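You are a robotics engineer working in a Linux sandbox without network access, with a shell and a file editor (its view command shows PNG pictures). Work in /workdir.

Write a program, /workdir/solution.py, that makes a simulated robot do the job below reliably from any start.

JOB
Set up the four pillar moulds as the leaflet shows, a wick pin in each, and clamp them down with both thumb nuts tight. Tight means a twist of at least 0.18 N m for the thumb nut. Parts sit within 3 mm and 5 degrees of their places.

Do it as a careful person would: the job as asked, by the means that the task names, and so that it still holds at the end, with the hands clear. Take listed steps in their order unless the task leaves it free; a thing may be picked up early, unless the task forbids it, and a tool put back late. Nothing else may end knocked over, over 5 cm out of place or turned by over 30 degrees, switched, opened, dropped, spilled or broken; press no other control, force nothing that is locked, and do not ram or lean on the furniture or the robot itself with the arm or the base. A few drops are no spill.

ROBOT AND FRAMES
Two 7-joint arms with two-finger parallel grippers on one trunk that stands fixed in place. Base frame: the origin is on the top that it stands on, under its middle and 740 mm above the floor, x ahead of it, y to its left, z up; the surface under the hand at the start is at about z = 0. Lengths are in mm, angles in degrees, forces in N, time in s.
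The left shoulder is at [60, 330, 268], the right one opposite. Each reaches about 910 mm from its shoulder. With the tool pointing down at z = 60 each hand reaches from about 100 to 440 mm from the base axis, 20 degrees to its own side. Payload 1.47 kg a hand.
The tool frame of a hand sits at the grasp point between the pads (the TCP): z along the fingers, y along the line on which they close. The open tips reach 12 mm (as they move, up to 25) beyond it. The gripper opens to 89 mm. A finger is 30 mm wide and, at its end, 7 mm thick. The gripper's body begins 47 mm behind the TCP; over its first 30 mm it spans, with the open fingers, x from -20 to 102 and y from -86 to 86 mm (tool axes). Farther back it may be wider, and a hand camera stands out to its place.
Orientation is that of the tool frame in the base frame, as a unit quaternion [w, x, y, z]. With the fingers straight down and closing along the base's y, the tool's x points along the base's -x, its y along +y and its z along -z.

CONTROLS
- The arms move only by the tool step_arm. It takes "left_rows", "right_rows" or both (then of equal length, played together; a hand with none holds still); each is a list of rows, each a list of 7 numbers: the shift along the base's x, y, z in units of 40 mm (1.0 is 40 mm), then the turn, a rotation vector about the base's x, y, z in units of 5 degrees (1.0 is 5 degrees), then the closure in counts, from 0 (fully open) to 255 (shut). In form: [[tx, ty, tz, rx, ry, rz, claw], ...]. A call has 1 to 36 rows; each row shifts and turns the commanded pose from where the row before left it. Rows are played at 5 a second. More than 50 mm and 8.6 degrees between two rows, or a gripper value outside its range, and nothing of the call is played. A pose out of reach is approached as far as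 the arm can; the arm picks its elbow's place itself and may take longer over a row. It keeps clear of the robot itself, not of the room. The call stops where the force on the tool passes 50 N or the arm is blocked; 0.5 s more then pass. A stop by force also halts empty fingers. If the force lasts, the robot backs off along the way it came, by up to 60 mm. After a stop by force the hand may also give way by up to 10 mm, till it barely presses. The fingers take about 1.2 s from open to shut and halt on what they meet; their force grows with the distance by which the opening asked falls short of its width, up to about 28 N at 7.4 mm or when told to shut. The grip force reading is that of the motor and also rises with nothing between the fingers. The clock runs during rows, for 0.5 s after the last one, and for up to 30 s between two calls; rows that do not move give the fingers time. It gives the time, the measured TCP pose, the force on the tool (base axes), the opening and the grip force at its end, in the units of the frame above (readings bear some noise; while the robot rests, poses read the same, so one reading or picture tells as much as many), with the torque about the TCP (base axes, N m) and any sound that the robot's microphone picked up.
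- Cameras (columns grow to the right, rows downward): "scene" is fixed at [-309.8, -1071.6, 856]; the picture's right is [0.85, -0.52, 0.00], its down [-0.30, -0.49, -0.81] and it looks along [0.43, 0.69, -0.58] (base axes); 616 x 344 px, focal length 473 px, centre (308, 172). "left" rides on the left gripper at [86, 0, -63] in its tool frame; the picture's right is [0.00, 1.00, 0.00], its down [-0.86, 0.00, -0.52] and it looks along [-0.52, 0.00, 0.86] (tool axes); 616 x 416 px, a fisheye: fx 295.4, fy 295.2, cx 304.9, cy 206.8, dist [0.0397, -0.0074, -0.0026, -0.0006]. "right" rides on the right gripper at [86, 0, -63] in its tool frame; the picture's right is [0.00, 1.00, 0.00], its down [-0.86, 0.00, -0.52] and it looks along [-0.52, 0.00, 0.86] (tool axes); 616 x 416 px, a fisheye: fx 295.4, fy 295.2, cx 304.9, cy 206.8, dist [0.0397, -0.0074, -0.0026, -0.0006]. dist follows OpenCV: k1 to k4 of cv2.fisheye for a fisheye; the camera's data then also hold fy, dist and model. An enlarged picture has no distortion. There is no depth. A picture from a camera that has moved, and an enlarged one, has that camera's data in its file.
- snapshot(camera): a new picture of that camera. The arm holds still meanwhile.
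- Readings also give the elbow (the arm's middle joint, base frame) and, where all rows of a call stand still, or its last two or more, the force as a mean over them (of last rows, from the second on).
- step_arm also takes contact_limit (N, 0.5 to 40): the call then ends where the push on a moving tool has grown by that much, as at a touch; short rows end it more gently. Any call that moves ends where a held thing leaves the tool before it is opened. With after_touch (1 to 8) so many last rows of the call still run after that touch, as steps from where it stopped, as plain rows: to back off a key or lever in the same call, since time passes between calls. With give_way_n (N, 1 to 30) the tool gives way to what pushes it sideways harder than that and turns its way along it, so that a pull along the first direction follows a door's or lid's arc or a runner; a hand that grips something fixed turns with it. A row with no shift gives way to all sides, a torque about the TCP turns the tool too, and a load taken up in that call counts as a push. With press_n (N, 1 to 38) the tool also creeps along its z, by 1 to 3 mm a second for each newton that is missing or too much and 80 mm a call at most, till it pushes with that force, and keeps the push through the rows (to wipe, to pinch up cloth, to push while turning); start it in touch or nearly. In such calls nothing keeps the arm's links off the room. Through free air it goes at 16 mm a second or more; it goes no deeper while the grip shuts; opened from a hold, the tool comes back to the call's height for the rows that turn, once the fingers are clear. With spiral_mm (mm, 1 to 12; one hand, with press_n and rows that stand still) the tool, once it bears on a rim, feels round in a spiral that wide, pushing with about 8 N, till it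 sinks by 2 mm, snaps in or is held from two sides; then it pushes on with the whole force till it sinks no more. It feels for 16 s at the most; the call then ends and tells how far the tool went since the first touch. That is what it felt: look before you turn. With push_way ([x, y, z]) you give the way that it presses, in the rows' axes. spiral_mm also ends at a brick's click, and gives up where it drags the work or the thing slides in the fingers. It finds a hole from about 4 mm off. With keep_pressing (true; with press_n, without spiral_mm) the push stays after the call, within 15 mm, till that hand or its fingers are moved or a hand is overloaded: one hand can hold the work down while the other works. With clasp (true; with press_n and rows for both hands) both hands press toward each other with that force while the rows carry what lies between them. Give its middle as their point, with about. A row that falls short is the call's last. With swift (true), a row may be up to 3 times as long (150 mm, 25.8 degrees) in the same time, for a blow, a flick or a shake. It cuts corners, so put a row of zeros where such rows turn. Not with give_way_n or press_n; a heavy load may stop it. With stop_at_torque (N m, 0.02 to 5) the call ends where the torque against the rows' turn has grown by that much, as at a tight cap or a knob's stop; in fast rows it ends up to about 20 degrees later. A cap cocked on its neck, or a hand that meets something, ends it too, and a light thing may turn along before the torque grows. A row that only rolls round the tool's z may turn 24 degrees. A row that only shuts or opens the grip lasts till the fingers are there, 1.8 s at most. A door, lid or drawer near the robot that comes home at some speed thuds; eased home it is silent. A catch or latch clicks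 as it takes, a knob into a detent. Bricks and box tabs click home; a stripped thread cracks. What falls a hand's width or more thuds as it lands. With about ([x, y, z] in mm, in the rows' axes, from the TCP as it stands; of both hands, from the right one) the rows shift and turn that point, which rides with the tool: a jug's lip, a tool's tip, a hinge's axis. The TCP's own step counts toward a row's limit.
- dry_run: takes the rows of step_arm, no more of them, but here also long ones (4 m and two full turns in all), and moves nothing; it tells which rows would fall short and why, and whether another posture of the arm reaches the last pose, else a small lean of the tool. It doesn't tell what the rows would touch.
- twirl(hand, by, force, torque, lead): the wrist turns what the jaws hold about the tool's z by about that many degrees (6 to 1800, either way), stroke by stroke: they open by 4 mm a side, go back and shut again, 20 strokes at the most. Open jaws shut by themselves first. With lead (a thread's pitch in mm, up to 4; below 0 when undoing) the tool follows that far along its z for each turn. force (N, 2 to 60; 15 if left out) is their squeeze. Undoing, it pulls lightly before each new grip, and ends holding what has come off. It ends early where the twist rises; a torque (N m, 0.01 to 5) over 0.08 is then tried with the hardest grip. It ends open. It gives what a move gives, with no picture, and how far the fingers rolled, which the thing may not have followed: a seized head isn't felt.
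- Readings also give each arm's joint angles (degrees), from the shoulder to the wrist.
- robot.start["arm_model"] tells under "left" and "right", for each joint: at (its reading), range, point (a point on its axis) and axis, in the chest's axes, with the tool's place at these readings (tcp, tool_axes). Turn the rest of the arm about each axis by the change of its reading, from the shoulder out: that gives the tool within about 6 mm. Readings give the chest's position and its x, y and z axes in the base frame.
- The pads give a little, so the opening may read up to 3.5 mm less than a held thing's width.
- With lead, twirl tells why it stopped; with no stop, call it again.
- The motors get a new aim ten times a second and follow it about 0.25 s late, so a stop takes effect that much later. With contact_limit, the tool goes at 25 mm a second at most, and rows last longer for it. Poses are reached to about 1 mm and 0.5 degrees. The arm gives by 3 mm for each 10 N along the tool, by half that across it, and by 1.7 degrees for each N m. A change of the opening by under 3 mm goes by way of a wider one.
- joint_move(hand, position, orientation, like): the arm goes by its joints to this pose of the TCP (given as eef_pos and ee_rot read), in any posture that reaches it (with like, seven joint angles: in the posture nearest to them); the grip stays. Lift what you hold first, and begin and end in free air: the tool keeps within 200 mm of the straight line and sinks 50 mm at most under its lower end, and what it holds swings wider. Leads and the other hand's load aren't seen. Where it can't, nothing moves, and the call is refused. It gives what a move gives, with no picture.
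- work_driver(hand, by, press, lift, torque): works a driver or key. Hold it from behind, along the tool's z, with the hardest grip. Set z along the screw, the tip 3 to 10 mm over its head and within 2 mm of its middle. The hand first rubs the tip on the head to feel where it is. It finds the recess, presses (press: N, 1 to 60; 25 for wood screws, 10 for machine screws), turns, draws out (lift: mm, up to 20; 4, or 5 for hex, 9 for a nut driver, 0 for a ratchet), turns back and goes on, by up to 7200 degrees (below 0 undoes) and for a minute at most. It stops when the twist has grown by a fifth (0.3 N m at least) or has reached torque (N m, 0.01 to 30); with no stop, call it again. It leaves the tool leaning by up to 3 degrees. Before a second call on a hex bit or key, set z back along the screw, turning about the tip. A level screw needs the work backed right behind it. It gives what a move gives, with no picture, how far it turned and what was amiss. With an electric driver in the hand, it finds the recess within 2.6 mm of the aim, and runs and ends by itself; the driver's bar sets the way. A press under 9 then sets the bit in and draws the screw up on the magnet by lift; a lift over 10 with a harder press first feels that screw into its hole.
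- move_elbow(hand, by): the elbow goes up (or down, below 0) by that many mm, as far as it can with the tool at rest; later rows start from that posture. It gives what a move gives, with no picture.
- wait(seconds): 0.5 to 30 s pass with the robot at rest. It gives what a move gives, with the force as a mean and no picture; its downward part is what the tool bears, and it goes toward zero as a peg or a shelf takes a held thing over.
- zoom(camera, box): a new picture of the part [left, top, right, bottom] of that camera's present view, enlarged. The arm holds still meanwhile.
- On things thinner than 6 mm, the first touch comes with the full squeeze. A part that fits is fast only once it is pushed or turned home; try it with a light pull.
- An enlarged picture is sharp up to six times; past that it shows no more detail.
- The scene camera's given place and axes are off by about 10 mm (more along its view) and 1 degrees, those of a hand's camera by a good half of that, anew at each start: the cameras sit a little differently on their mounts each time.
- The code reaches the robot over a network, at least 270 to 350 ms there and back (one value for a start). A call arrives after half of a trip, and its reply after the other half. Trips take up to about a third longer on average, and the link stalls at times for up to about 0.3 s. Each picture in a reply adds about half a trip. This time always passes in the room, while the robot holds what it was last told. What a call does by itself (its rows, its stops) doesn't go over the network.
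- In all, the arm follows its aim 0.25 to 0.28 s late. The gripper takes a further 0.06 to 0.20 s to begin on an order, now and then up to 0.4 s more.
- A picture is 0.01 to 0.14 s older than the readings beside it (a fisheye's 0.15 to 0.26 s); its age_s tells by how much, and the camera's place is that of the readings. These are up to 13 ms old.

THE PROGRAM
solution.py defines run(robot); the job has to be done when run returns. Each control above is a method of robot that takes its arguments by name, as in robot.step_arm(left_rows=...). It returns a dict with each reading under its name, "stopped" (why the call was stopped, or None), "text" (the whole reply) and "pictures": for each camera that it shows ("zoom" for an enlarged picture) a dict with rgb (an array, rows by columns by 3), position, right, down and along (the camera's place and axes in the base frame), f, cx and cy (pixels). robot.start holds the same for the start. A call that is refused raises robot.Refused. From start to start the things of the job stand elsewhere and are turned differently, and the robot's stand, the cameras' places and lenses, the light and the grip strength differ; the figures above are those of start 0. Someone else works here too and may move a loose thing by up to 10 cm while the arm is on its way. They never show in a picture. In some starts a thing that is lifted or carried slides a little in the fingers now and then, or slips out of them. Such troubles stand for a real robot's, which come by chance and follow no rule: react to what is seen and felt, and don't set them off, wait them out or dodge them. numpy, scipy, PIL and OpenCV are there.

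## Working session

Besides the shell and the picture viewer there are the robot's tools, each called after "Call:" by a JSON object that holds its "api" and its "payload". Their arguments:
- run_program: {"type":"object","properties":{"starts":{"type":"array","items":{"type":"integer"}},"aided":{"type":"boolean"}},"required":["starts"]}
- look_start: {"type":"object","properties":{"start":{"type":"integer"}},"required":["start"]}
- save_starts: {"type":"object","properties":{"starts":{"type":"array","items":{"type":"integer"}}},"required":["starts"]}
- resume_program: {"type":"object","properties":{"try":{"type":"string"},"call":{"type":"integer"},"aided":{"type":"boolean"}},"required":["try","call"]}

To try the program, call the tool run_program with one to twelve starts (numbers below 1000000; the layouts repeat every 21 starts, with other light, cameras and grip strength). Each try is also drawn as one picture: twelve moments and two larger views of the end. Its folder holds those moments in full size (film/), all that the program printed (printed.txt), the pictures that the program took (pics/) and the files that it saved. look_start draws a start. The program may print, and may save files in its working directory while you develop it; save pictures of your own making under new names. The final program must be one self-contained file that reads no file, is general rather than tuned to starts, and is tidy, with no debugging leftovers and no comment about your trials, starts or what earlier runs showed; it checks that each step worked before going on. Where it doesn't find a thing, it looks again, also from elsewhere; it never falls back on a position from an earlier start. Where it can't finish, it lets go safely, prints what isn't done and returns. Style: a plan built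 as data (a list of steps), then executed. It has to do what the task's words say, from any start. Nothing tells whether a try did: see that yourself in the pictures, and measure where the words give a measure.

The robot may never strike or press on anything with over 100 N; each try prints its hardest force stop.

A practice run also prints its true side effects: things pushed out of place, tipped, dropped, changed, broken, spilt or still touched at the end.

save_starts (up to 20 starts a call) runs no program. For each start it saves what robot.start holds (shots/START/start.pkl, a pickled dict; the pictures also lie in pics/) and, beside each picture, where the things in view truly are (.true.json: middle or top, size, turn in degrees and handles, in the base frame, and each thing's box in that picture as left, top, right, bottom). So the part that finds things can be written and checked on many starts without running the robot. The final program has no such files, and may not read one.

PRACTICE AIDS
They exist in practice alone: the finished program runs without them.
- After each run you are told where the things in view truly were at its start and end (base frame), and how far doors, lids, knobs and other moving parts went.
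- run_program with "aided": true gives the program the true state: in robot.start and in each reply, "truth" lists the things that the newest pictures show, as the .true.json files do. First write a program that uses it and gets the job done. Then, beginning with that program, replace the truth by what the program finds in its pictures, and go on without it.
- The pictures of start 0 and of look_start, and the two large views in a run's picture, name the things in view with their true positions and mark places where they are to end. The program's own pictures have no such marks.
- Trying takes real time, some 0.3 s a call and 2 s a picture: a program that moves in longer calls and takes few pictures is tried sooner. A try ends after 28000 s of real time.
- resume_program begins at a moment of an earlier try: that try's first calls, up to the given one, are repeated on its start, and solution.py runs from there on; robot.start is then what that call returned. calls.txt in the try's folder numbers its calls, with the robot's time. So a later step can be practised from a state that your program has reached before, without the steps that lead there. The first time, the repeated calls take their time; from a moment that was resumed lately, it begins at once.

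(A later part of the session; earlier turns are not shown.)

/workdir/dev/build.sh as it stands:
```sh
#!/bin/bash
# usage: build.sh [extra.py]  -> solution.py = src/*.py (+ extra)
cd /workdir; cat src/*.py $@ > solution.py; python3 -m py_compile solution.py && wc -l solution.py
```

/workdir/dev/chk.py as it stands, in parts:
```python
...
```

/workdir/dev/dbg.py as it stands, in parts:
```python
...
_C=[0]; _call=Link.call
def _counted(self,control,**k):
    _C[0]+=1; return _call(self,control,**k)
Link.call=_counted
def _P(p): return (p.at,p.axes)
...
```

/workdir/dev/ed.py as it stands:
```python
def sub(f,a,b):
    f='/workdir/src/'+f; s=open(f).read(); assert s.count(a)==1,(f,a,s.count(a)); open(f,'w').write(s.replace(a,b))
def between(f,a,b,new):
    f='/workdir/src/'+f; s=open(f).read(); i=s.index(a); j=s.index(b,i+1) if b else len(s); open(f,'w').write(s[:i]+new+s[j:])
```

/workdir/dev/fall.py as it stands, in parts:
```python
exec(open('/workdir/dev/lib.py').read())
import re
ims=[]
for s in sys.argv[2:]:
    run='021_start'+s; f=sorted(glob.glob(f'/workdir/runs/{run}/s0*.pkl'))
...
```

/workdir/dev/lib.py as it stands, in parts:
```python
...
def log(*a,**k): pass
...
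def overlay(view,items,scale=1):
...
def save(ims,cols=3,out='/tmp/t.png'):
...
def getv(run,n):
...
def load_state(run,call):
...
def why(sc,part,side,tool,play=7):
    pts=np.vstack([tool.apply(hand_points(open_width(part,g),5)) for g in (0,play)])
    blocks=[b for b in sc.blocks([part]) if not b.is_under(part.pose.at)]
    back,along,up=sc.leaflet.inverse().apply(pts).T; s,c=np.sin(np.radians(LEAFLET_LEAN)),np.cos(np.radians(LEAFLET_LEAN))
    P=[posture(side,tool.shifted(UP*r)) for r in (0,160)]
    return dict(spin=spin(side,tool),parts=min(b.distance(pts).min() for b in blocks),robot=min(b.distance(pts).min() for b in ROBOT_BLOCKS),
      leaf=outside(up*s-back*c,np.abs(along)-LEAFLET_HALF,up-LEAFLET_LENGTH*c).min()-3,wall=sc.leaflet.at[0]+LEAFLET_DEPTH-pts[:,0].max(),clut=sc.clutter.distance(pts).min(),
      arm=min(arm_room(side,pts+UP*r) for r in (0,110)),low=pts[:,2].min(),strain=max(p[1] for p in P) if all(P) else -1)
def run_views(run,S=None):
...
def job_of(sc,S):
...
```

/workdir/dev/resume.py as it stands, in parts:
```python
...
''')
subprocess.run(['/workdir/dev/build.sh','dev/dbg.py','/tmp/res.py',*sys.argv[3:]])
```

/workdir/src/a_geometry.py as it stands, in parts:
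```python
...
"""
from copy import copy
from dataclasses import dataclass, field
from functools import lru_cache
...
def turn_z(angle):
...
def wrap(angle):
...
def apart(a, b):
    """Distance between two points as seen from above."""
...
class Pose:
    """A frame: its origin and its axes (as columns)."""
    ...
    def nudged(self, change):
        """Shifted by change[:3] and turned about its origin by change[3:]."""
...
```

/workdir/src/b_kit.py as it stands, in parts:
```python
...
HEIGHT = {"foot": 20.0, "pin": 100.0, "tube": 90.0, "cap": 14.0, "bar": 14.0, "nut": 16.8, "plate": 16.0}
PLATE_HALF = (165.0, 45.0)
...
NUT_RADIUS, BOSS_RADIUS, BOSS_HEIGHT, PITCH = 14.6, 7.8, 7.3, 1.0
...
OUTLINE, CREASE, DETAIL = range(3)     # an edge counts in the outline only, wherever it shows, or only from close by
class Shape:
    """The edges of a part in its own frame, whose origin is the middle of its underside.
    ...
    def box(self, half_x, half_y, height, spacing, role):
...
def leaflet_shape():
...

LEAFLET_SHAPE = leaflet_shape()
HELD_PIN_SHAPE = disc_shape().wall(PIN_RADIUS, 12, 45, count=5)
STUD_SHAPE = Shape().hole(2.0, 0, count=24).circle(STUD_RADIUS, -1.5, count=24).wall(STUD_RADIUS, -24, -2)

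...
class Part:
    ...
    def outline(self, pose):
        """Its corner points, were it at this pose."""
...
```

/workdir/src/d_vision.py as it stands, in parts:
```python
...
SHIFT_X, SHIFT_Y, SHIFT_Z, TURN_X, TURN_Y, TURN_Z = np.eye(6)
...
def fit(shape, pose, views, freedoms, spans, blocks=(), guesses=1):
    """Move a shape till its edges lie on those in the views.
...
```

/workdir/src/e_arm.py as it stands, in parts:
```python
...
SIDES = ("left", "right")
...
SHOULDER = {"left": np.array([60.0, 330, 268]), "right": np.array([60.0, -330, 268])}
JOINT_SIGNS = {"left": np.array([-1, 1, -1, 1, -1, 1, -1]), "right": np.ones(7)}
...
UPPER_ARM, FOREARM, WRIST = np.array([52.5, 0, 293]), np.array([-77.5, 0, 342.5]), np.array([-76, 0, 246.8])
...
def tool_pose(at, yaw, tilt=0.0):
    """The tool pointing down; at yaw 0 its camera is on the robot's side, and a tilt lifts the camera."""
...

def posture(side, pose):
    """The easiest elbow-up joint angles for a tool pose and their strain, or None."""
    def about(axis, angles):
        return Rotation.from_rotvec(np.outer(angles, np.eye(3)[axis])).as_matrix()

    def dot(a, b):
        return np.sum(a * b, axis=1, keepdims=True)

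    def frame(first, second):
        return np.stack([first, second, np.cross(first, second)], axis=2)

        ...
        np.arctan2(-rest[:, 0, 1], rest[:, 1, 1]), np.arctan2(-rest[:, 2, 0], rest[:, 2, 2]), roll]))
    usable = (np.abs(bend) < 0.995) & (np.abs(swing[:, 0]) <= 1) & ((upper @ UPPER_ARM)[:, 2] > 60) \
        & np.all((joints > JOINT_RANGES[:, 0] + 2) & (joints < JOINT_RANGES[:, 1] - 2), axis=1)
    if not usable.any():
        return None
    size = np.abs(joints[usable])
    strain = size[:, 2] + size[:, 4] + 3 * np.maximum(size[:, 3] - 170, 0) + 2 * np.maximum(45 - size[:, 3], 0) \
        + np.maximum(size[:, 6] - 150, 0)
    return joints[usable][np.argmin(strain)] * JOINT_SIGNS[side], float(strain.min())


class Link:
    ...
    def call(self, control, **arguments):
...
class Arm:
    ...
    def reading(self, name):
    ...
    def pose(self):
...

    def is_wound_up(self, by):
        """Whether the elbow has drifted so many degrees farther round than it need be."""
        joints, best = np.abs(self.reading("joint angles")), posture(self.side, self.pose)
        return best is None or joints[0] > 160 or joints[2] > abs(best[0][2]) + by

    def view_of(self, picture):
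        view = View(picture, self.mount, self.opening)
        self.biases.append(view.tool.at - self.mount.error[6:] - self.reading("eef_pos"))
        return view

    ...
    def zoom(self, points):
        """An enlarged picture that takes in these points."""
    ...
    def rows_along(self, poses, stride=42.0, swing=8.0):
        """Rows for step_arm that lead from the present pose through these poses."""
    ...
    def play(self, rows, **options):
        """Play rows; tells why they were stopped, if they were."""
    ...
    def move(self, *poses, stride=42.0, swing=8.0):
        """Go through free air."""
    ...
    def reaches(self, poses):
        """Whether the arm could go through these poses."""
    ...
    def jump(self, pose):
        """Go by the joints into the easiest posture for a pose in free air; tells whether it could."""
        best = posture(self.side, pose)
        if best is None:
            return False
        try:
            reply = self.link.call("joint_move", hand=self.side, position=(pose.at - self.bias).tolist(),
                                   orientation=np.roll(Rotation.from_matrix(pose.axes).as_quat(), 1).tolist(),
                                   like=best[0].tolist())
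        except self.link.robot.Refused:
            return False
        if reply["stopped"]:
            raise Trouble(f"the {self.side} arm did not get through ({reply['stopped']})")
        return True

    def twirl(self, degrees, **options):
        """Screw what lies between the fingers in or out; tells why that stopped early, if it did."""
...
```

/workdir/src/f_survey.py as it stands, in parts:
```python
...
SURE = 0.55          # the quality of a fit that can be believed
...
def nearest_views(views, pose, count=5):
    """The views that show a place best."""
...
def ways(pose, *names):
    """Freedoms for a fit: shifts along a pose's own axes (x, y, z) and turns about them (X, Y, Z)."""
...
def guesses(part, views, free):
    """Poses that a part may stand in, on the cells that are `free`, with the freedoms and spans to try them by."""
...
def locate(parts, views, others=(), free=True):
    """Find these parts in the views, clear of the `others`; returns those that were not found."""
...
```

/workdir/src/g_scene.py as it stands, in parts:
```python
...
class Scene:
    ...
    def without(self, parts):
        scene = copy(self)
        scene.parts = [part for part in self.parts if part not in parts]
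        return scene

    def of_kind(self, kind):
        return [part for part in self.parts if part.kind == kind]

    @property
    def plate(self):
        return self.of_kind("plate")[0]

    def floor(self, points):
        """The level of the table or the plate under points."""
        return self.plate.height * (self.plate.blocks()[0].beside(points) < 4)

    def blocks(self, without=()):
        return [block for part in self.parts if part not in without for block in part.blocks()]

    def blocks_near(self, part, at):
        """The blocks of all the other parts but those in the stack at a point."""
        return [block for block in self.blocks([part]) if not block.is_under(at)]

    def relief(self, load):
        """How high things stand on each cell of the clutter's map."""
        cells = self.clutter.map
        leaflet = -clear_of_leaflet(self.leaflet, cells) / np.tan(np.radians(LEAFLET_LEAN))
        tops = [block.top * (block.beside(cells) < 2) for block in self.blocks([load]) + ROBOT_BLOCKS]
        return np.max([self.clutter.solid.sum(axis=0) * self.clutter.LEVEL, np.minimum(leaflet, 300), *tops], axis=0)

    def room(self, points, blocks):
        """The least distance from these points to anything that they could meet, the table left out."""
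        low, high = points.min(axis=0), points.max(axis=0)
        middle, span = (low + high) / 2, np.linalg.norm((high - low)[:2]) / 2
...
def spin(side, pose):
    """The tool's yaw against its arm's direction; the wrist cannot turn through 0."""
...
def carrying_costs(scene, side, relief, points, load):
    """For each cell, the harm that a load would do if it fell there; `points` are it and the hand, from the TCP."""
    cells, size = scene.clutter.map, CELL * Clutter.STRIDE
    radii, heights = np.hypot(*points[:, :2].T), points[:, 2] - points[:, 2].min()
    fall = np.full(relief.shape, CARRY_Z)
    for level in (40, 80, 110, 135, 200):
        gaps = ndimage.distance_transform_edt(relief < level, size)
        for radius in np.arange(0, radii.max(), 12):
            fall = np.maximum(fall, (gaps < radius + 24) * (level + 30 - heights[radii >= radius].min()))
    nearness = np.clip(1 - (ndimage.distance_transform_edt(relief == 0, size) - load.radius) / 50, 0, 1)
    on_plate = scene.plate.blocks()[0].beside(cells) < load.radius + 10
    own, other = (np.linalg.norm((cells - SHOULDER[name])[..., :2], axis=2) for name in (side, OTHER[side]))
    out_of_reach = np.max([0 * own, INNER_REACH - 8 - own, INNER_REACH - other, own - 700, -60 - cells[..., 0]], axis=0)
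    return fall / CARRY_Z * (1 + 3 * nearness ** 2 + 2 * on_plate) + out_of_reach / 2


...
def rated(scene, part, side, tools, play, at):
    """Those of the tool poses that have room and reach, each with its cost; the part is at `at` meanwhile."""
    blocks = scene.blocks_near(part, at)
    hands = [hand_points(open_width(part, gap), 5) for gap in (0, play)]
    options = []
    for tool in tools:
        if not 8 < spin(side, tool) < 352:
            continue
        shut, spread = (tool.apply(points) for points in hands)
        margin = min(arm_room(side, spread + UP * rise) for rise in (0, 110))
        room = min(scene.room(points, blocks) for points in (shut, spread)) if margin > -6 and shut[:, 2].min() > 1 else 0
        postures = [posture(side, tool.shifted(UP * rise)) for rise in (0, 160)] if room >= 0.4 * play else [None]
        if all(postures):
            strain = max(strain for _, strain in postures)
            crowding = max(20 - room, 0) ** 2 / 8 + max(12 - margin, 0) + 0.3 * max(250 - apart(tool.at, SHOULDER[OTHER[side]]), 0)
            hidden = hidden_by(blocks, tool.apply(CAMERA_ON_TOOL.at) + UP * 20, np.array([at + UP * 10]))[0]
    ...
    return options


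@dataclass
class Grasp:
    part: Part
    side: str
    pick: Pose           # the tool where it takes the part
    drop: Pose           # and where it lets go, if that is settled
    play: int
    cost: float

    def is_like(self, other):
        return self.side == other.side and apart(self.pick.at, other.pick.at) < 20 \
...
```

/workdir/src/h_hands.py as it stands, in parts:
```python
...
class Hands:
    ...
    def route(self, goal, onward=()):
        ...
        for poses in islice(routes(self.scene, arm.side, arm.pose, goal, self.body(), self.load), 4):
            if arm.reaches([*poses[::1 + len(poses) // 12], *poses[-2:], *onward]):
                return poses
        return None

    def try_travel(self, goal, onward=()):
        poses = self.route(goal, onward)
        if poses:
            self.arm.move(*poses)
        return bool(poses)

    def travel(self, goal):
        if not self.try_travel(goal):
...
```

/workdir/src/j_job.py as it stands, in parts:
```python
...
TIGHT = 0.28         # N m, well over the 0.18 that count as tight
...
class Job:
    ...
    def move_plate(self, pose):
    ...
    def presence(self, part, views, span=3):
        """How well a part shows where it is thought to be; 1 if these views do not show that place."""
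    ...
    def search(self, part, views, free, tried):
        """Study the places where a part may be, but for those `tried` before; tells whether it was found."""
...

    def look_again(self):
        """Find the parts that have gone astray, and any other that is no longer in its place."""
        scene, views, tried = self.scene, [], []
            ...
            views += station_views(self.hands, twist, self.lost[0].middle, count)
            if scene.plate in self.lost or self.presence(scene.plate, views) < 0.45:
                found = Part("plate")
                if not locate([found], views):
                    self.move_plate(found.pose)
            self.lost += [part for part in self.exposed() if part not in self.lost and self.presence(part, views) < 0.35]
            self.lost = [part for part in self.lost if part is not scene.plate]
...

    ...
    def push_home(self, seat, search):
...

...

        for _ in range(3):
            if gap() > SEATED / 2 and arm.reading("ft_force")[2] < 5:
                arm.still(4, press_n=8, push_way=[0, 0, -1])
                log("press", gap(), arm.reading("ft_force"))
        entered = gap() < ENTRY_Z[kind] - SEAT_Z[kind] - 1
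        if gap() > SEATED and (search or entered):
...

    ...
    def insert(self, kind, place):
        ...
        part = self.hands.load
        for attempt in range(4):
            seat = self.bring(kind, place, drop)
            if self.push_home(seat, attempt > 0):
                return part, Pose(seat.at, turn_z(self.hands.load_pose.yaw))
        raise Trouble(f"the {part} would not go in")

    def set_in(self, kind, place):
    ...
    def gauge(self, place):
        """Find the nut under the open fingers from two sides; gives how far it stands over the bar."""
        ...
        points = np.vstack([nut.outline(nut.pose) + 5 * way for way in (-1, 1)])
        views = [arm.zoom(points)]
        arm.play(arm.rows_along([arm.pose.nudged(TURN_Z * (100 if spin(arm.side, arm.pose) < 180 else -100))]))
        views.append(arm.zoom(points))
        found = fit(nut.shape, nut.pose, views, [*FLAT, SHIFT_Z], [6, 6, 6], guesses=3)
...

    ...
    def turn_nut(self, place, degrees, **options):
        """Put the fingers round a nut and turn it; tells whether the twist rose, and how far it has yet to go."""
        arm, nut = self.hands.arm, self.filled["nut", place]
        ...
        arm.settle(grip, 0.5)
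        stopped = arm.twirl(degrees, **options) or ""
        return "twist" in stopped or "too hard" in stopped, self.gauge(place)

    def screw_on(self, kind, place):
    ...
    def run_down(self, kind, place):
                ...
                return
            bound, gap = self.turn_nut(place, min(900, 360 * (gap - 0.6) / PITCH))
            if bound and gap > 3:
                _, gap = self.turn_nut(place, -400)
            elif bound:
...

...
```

```bash
cd /workdir; python3 - <<'E'
exec(open('dev/ed.py').read())
sub('e_arm.py','''def posture(side, pose):
    """The easiest elbow-up joint angles for a tool pose and their strain, or None."""
''','''@dataclass
class Posture:
    joints: np.ndarray
    strain: float
    elbow_height: float


def posture(side, pose):
    """The easiest elbow-up posture for a tool pose, or None."""
''')
sub('e_arm.py','''    return joints[usable][np.argmin(strain)] * JOINT_SIGNS[side], float(strain.min())
''','''    best = np.flatnonzero(usable)[np.argmin(strain)]
    return Posture(joints[best] * JOINT_SIGNS[side], strain.min(), SHOULDER[side][2] + upper[best, 2] @ UPPER_ARM)
''')
between('e_arm.py','''    def is_wound_up(self, by):''','''    def view_of(''','''    @property
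    def sag(self):
        """How much lower the elbow is than it need be."""
        best = posture(self.side, self.pose)
        return best.elbow_height - self.reading("elbow")[2] if best else 0.0

    def is_wound_up(self, by):
        """Whether the elbow has drifted so many degrees farther round than it need be."""
        joints, best = np.abs(self.reading("joint angles")), posture(self.side, self.pose)
        return best is None or joints[0] > 140 or joints[2] > abs(best.joints[2]) + by or self.sag > 3 * by

    def lift_elbow(self):
        if self.sag > 80:
            was = self.sag
            self.link.call("move_elbow", hand=self.side, by=float(self.sag))
            log("elbow", was, self.sag, self.reading("joint angles"), self.link.readings["stopped"])

''')
sub('e_arm.py','like=best[0].tolist())','like=best.joints.tolist())')
sub('g_scene.py','strain = max(strain for _, strain in postures)','strain = max(found.strain for found in postures)')
sub('h_hands.py','''        if poses:
            self.arm.move(*poses)
        return bool(poses)
''','''        if poses:
            self.arm.move(*poses)
            self.arm.lift_elbow()
        return bool(poses)
''')
sub('h_hands.py','''            if arm.reaches([*poses[::1 + len(poses) // 12], *poses[-2:], *onward]):
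''','''            if arm.reaches([*poses[::1 + len(poses) // (28 - len(onward))], *poses[-2:], *onward]):
''')
sub('g_scene.py','INNER_REACH - other, own - 700','INNER_REACH + 40 - other, own - 700')
sub('j_job.py','''        views = [arm.zoom(points)]
        arm.play(arm.rows_along([arm.pose.nudged(TURN_Z * (100 if spin(arm.side, arm.pose) < 180 else -100))]))
''','''        arm.lift_elbow()
        views = [arm.zoom(points)]
        roll = arm.reading("joint angles")[6] * JOINT_SIGNS[arm.side][6]
        arm.play(arm.rows_along([arm.pose.nudged(TURN_Z * np.copysign(100, roll))]))
''')
sub('j_job.py','''        stopped = arm.twirl(degrees, **options) or ""
        return "twist" in stopped or "too hard" in stopped, self.gauge(place)
''','''        arm.lift_elbow()
        return arm.twirl(degrees, **options) or "", self.gauge(place)
''')
sub('j_job.py','tells whether the twist rose, and how far','tells why that stopped, if it did, and how far')
sub('j_job.py','''            bound, gap = self.turn_nut(place, min(900, 360 * (gap - 0.6) / PITCH))
            if bound and gap > 3:
''','''            stopped, gap = self.turn_nut(place, min(900, 360 * (gap - 0.6) / PITCH))
            bound = "twist" in stopped or "too hard" in stopped
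            if bound and gap > 3:
''')
sub('j_job.py','''        for _ in range(3):
            bound, gap = self.turn_nut(place, 720, torque=TIGHT)
            if bound and gap < 2:
                return
''','''        for attempt in range(4):
            stopped, gap = self.turn_nut(place, 720, torque=TIGHT)
            slipped_at = re.search(r"about ([\\d.]+) N m", stopped)
            if gap < 2 and ("torque asked for" in stopped or attempt > 1 and slipped_at and float(slipped_at[1]) > 0.21):
                return
''')
sub('a_geometry.py','from copy import copy\n','import re\nfrom copy import copy\n')
E
grep -n "posture(" src/*.py dev/lib.py; python3 - <<'E'
exec(open('/workdir/dev/lib.py').read())
for side in SIDES:
    for yaw in (-120,-100): print(side,yaw,posture(side,tool_pose(SHOULDER[side]*[1,1,0]+[300,0,160],yaw)))
for r in (210,230,260,300,400,600):
    print(r,[ (posture('left',tool_pose([60+r,330,z],180)).joints.round(),round(posture('left',tool_pose([60+r,330,z],180)).elbow_height)) for z in (30,160)])
E
```

```text
src/e_arm.py:34:def posture(side, pose):
src/e_arm.py:121:        best = posture(self.side, self.pose)
src/e_arm.py:126:        joints, best = np.abs(self.reading("joint angles")), posture(self.side, self.pose)
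src/e_arm.py:206:        best = posture(self.side, pose)
src/g_scene.py:155:        if all(posture(side, pose) for pose in poses[::2]) \
src/g_scene.py:236:        postures = [posture(side, tool.shifted(UP * rise)) for rise in (0, 160)] if room >= 0.4 * play else [None]
dev/lib.py:54:    P=[posture(side,tool.shifted(UP*r)) for r in (0,160)]
left -120 Posture(joints=array([ -0.  , -29.15,   0.  , 155.87,   0.  ,  53.28,  60.  ]), strain=np.float64(9.251895975764628e-14), elbow_height=np.float64(549.4616682967836))
left -100 Posture(joints=array([  2.03, -29.17,  -2.01, 155.87,  -1.22,  53.29,  81.  ]), strain=np.float64(3.236374951593684), elbow_height=np.float64(549.4179303731978))
right -120 Posture(joints=array([  0.  , -29.15,  -0.  , 155.87,  -0.  ,  53.28, -60.  ]), strain=np.float64(9.251895975764628e-14), elbow_height=np.float64(549.4616682967836))
right -100 Posture(joints=array([ -2.03, -29.17,   2.01, 155.87,   1.22,  53.29, -81.  ]), strain=np.float64(3.236374951593684), elbow_height=np.float64(549.4179303731978))
210 [(array([-29., -31.,  46., 179.,  44.,  32., -27.]), 539), (array([  0., -55.,  -0., 170.,  -0.,  65.,  -0.]), 479)]
230 [(array([  0., -20.,  -0., 177.,  -0.,  23.,  -0.]), 561), (array([  0., -48.,  -0., 167.,  -0.,  62.,  -0.]), 502)]
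260 [(array([  0., -13.,  -0., 171.,  -0.,  22.,  -0.]), 565), (array([  0., -39.,  -0., 162.,  -0.,  57.,  -0.]), 528)]
300 [(array([  0.,  -6.,  -0., 164.,  -0.,  22.,  -0.]), 565), (array([  0., -29.,  -0., 156.,  -0.,  53.,  -0.]), 549)]
400 [(array([ -0.,  10.,   0., 144.,  -0.,  27.,  -0.]), 548), (array([  0.,  -8.,  -0., 138.,  -0.,  50.,  -0.]), 565)]
600 [(array([-0., 39.,  0., 95., -0., 45., -0.]), 462), (array([-0., 28.,  0., 90., -0., 62., -0.]), 501)]
```

```bash
cd /workdir; sed -i 's/strain=max(p\[1\] for p in P)/strain=max(p.strain for p in P)/' dev/lib.py; cat > dev/plate2.py <<'E'
exec(open('/workdir/dev/lib.py').read())
run='025_start77'; sc,S=load_state(run,717); j=job_of(sc,S)
V=[getv(run,n)[0] for n in range(143,147)]
print(sc.plate.pose.at,sc.plate.pose.yaw,'presence',j.presence(sc.plate,V))
p=Part('plate')
for pose,fr,sp in guesses(p,V,True):
    r=fit(p.shape,pose,nearest_views(V,pose),fr,sp); print(pose.at,round(pose.yaw),r.pose.at,round(r.pose.yaw,1),round(r.quality,2),r.points)
save([overlay(v,[(p.shape,Pose([306,170,0],turn_z(-79)))]) for v in V],2)
E
python3 dev/plate2.py
```

```text
[327.91 172.09   0.  ] -86.94823275643124 presence 1.0
[292. 178.   0.] 96 [293.34 169.07   0.  ] 95.9 0.32 660
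[292. 178.   0.] -84 [296.62 184.26   0.  ] -81.9 0.35 660
[320.  88.   0.] 108 [319.81  88.09   0.  ] 105.3 0.25 340
[320.  88.   0.] -72 [325.31  92.01   0.  ] -71.3 0.27 340
[284. 252.   0.] 96 [285.1  248.83   0.  ] 94.7 0.26 867
[284. 252.   0.] -84 [290.07 249.51   0.  ] -81.8 0.25 860
[290. 210.   0.] 96 [291.6  215.28   0.  ] 96.9 0.32 661
[290. 210.   0.] -84 [296.76 211.31   0.  ] -81.1 0.32 662
```

View /tmp/t.png

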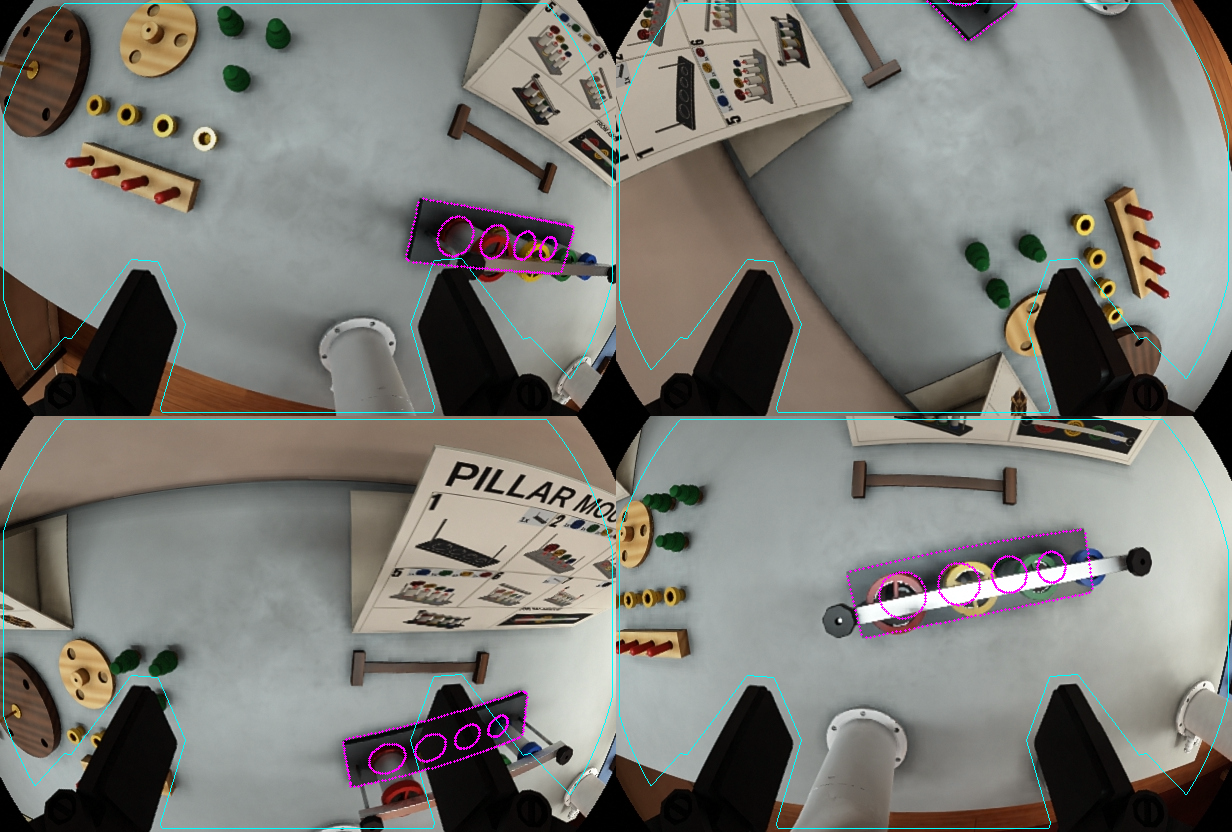

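```bash
cd /workdir; python3 - <<'E'
exec(open('dev/ed.py').read())
sub('b_kit.py','''LEAFLET_SHAPE = leaflet_shape()
''','''LEAFLET_SHAPE = leaflet_shape()
PLATE_OUTLINE = Shape("light", -1).box(*PLATE_HALF, HEIGHT["plate"], 6, OUTLINE)
''')
sub('j_job.py','''            if scene.plate in self.lost or self.presence(scene.plate, views) < 0.45:
                found = Part("plate")
                if not locate([found], views):
                    self.move_plate(found.pose)
''','''            self.follow_plate(views)
''')
sub('j_job.py','''    def look_again(self):
''','''    def follow_plate(self, views):
        """Find the plate anew, in case it has been pushed along with all that stands on it."""
        plate = self.scene.plate
        poses = [plate.pose] + [pose for pose, *_ in guesses(plate, views, True) if abs(wrap(pose.yaw - plate.pose.yaw)) < 90]
        found = max((fit(PLATE_OUTLINE, pose, nearest_views(views, pose), ways(pose, *"xyZ"), [24, 16, 6]) for pose in poses),
                    key=lambda found: found.quality ** 2 * found.points)
        shift = np.linalg.norm(plate.outline(found.pose) - plate.outline(plate.pose), axis=1).max()
        log("plate", found.pose.at, found.pose.yaw, found.quality, found.points, shift)
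        if found.quality > SURE and found.points > 150 and shift > 4:
            self.move_plate(found.pose)

    def look_again(self):
''')
E
cat > dev/plate2.py <<'E'
exec(open('/workdir/dev/lib.py').read())
def log(*a,**k): print(*[round(x,2) if isinstance(x,float) else x for x in a])
for run in sorted(os.path.basename(d) for d in glob.glob('/workdir/runs/025_*')):
    L=open(f'/workdir/runs/{run}/log.txt').read().split('\n'); call=None; V=[]; n=0
    for l in L:
        if l.startswith('STEP'): call=int(l.split('call')[1].split()[0]); V=[]
        if call and l.startswith('station'): V.append(getv(run,int(l.split('[')[-1].split(']')[0]))[0])
        if l.startswith('again') and n<2:
            sc,S=load_state(run,call); j=job_of(sc,S); print(run,call,len(V),sc.plate.pose.at,round(sc.plate.pose.yaw,1),end=' '); j.follow_plate(V); n+=1
E
python3 dev/plate2.py
```

```text
025_start103 85 4 [331.08  47.43   0.  ] -101.6 plate [331.52  47.87   0.  ] -101.6 0.95 288 0.68
025_start103 441 4 [330.67  48.2    0.  ] -101.6 plate [331.55  48.03   0.  ] -101.6 0.93 291 0.99
025_start65 263 4 [251.77  66.27   0.  ] -89.7 plate [251.21  66.41   0.  ] -89.65 0.99 422 0.81
025_start65 532 4 [251.77  66.27   0.  ] -89.7 plate [251.36  66.71   0.  ] -89.6 0.78 422 0.94
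025_start77 410 4 [328.02 173.55   0.  ] -87.5 plate [328.62 174.18   0.  ] -87.49 0.85 498 0.9
025_start77 717 4 [327.91 172.09   0.  ] -86.9 plate [307.05 170.15   0.  ] -78.82 0.75 278 44.88
025_start86 494 4 [251.32  66.09   0.  ] -89.7 plate [248.79  66.64   0.  ] -88.8 0.8 422 5.29
025_start86 494 20 [251.32  66.09   0.  ] -89.7 plate [249.11  66.29   0.  ] -88.85 0.75 718 4.76
025_start89 84 4 [340.66 173.1    0.  ] -89.1 plate [340.93 172.19   0.  ] -89.1 0.89 288 1.01
025_start90 446 4 [388.26 192.71   0.  ] -95.3 plate [388.96 192.76   0.  ] -95.34 0.84 539 0.75
025_start90 613 4 [388.48 193.42   0.  ] -95.3 plate [389.92 206.57   0.  ] -95.28 0.59 496 13.24
```

```bash
cd /workdir; python3 - <<'E'
exec(open('dev/ed.py').read())
between('j_job.py','''        found = max((fit(PLATE_OUTLINE''','''    def look_again(self):''','''        fits = [fit(PLATE_OUTLINE, pose, nearest_views(views, plate.pose), ways(pose, *"xyZ"), spans, guesses=3)
                for pose in poses for spans in ([4, 4, 1], [24, 16, 6])]
        found = max(fits, key=lambda found: found.quality)
        shift = np.linalg.norm(plate.outline(found.pose) - plate.outline(plate.pose), axis=1).max()
        log("plate", found.pose.at, found.pose.yaw, fits[0].quality, found.quality, found.points, shift)
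        if found.quality > max(SURE, fits[0].quality + 0.1) and found.points > 150 and shift > 4:
            self.move_plate(found.pose)

''')
E
python3 dev/plate2.py
```

```text
025_start103 85 4 [331.08  47.43   0.  ] -101.6 plate [331.52  47.87   0.  ] -101.6 0.96 0.96 288 0.68
025_start103 441 4 [330.67  48.2    0.  ] -101.6 plate [331.55  48.03   0.  ] -101.6 0.93 0.93 291 0.99
025_start65 263 4 [251.77  66.27   0.  ] -89.7 plate [251.21  66.41   0.  ] -89.65 0.99 0.99 422 0.8
025_start65 532 4 [251.77  66.27   0.  ] -89.7 plate [251.36  66.67   0.  ] -89.6 0.78 0.78 422 0.93
025_start77 410 4 [328.02 173.55   0.  ] -87.5 plate [328.62 174.22   0.  ] -87.5 0.86 0.86 498 0.93
025_start77 717 4 [327.91 172.09   0.  ] -86.9 plate [307.05 170.15   0.  ] -78.82 0.19 0.75 278 44.88
025_start86 494 4 [251.32  66.09   0.  ] -89.7 plate [248.79  66.64   0.  ] -88.8 0.8 0.8 422 5.29
025_start86 494 20 [251.32  66.09   0.  ] -89.7 plate [249.11  66.29   0.  ] -88.85 0.75 0.75 718 4.76
025_start89 84 4 [340.66 173.1    0.  ] -89.1 plate [340.92 172.39   0.  ] -89.09 0.89 0.91 288 0.85
025_start90 446 4 [388.26 192.71   0.  ] -95.3 plate [388.96 192.76   0.  ] -95.34 0.84 0.84 539 0.75
025_start90 613 4 [388.48 193.42   0.  ] -95.3 plate [388.76 192.5    0.  ] -95.23 0.74 0.74 296 1.03
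```

```bash
cd /workdir; python3 - <<'E'
exec(open('dev/ed.py').read())
sub('j_job.py','found = max(fits, key=lambda found: found.quality)\n        shift','found = max(fits, key=lambda found: found.quality - 0.002 * apart(found.pose.at, plate.pose.at))\n        shift')
sub('j_job.py','found.quality > max(SURE, fits[0].quality + 0.1) and','found.quality > SURE and')
s=open('dev/dbg.py').read()
s=s.replace('''    _C[0]+=1; return _call(self,control,**k)
''','''    _C[0]+=1; r=_call(self,control,**k); side=k.get('hand') or ('left' if 'left_rows' in k else 'right' if 'right_rows' in k else None)
    if side and 'left_eef_pos' in r:
        f=lambda n:' '.join('%.0f'%x for x in r[side+'_'+n])
        open('joints.txt','a').write('%d %.0f %s %s | %s | %s | %s | %s | %s\\n'%(_C[0],r['time'],control,side,f('eef_pos'),f('joint angles'),f('elbow'),f('ft_force'),(r['stopped'] or '')[:70]))
    return r
''')
open('dev/dbg.py','w').write(s)
E
dev/build.sh dev/dbg.py; python3 dev/chk.py; mkdir -p bak/src_026; cp src/*.py bak/src_026/; find runs/02[0-2]* -name "*.png" -path "*pics*" -delete; find runs/025* -path "*pics*" -type f -delete;  du -sh runs
```

```text
2455 solution.py
unused: ['run']
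1.1G	runs
```

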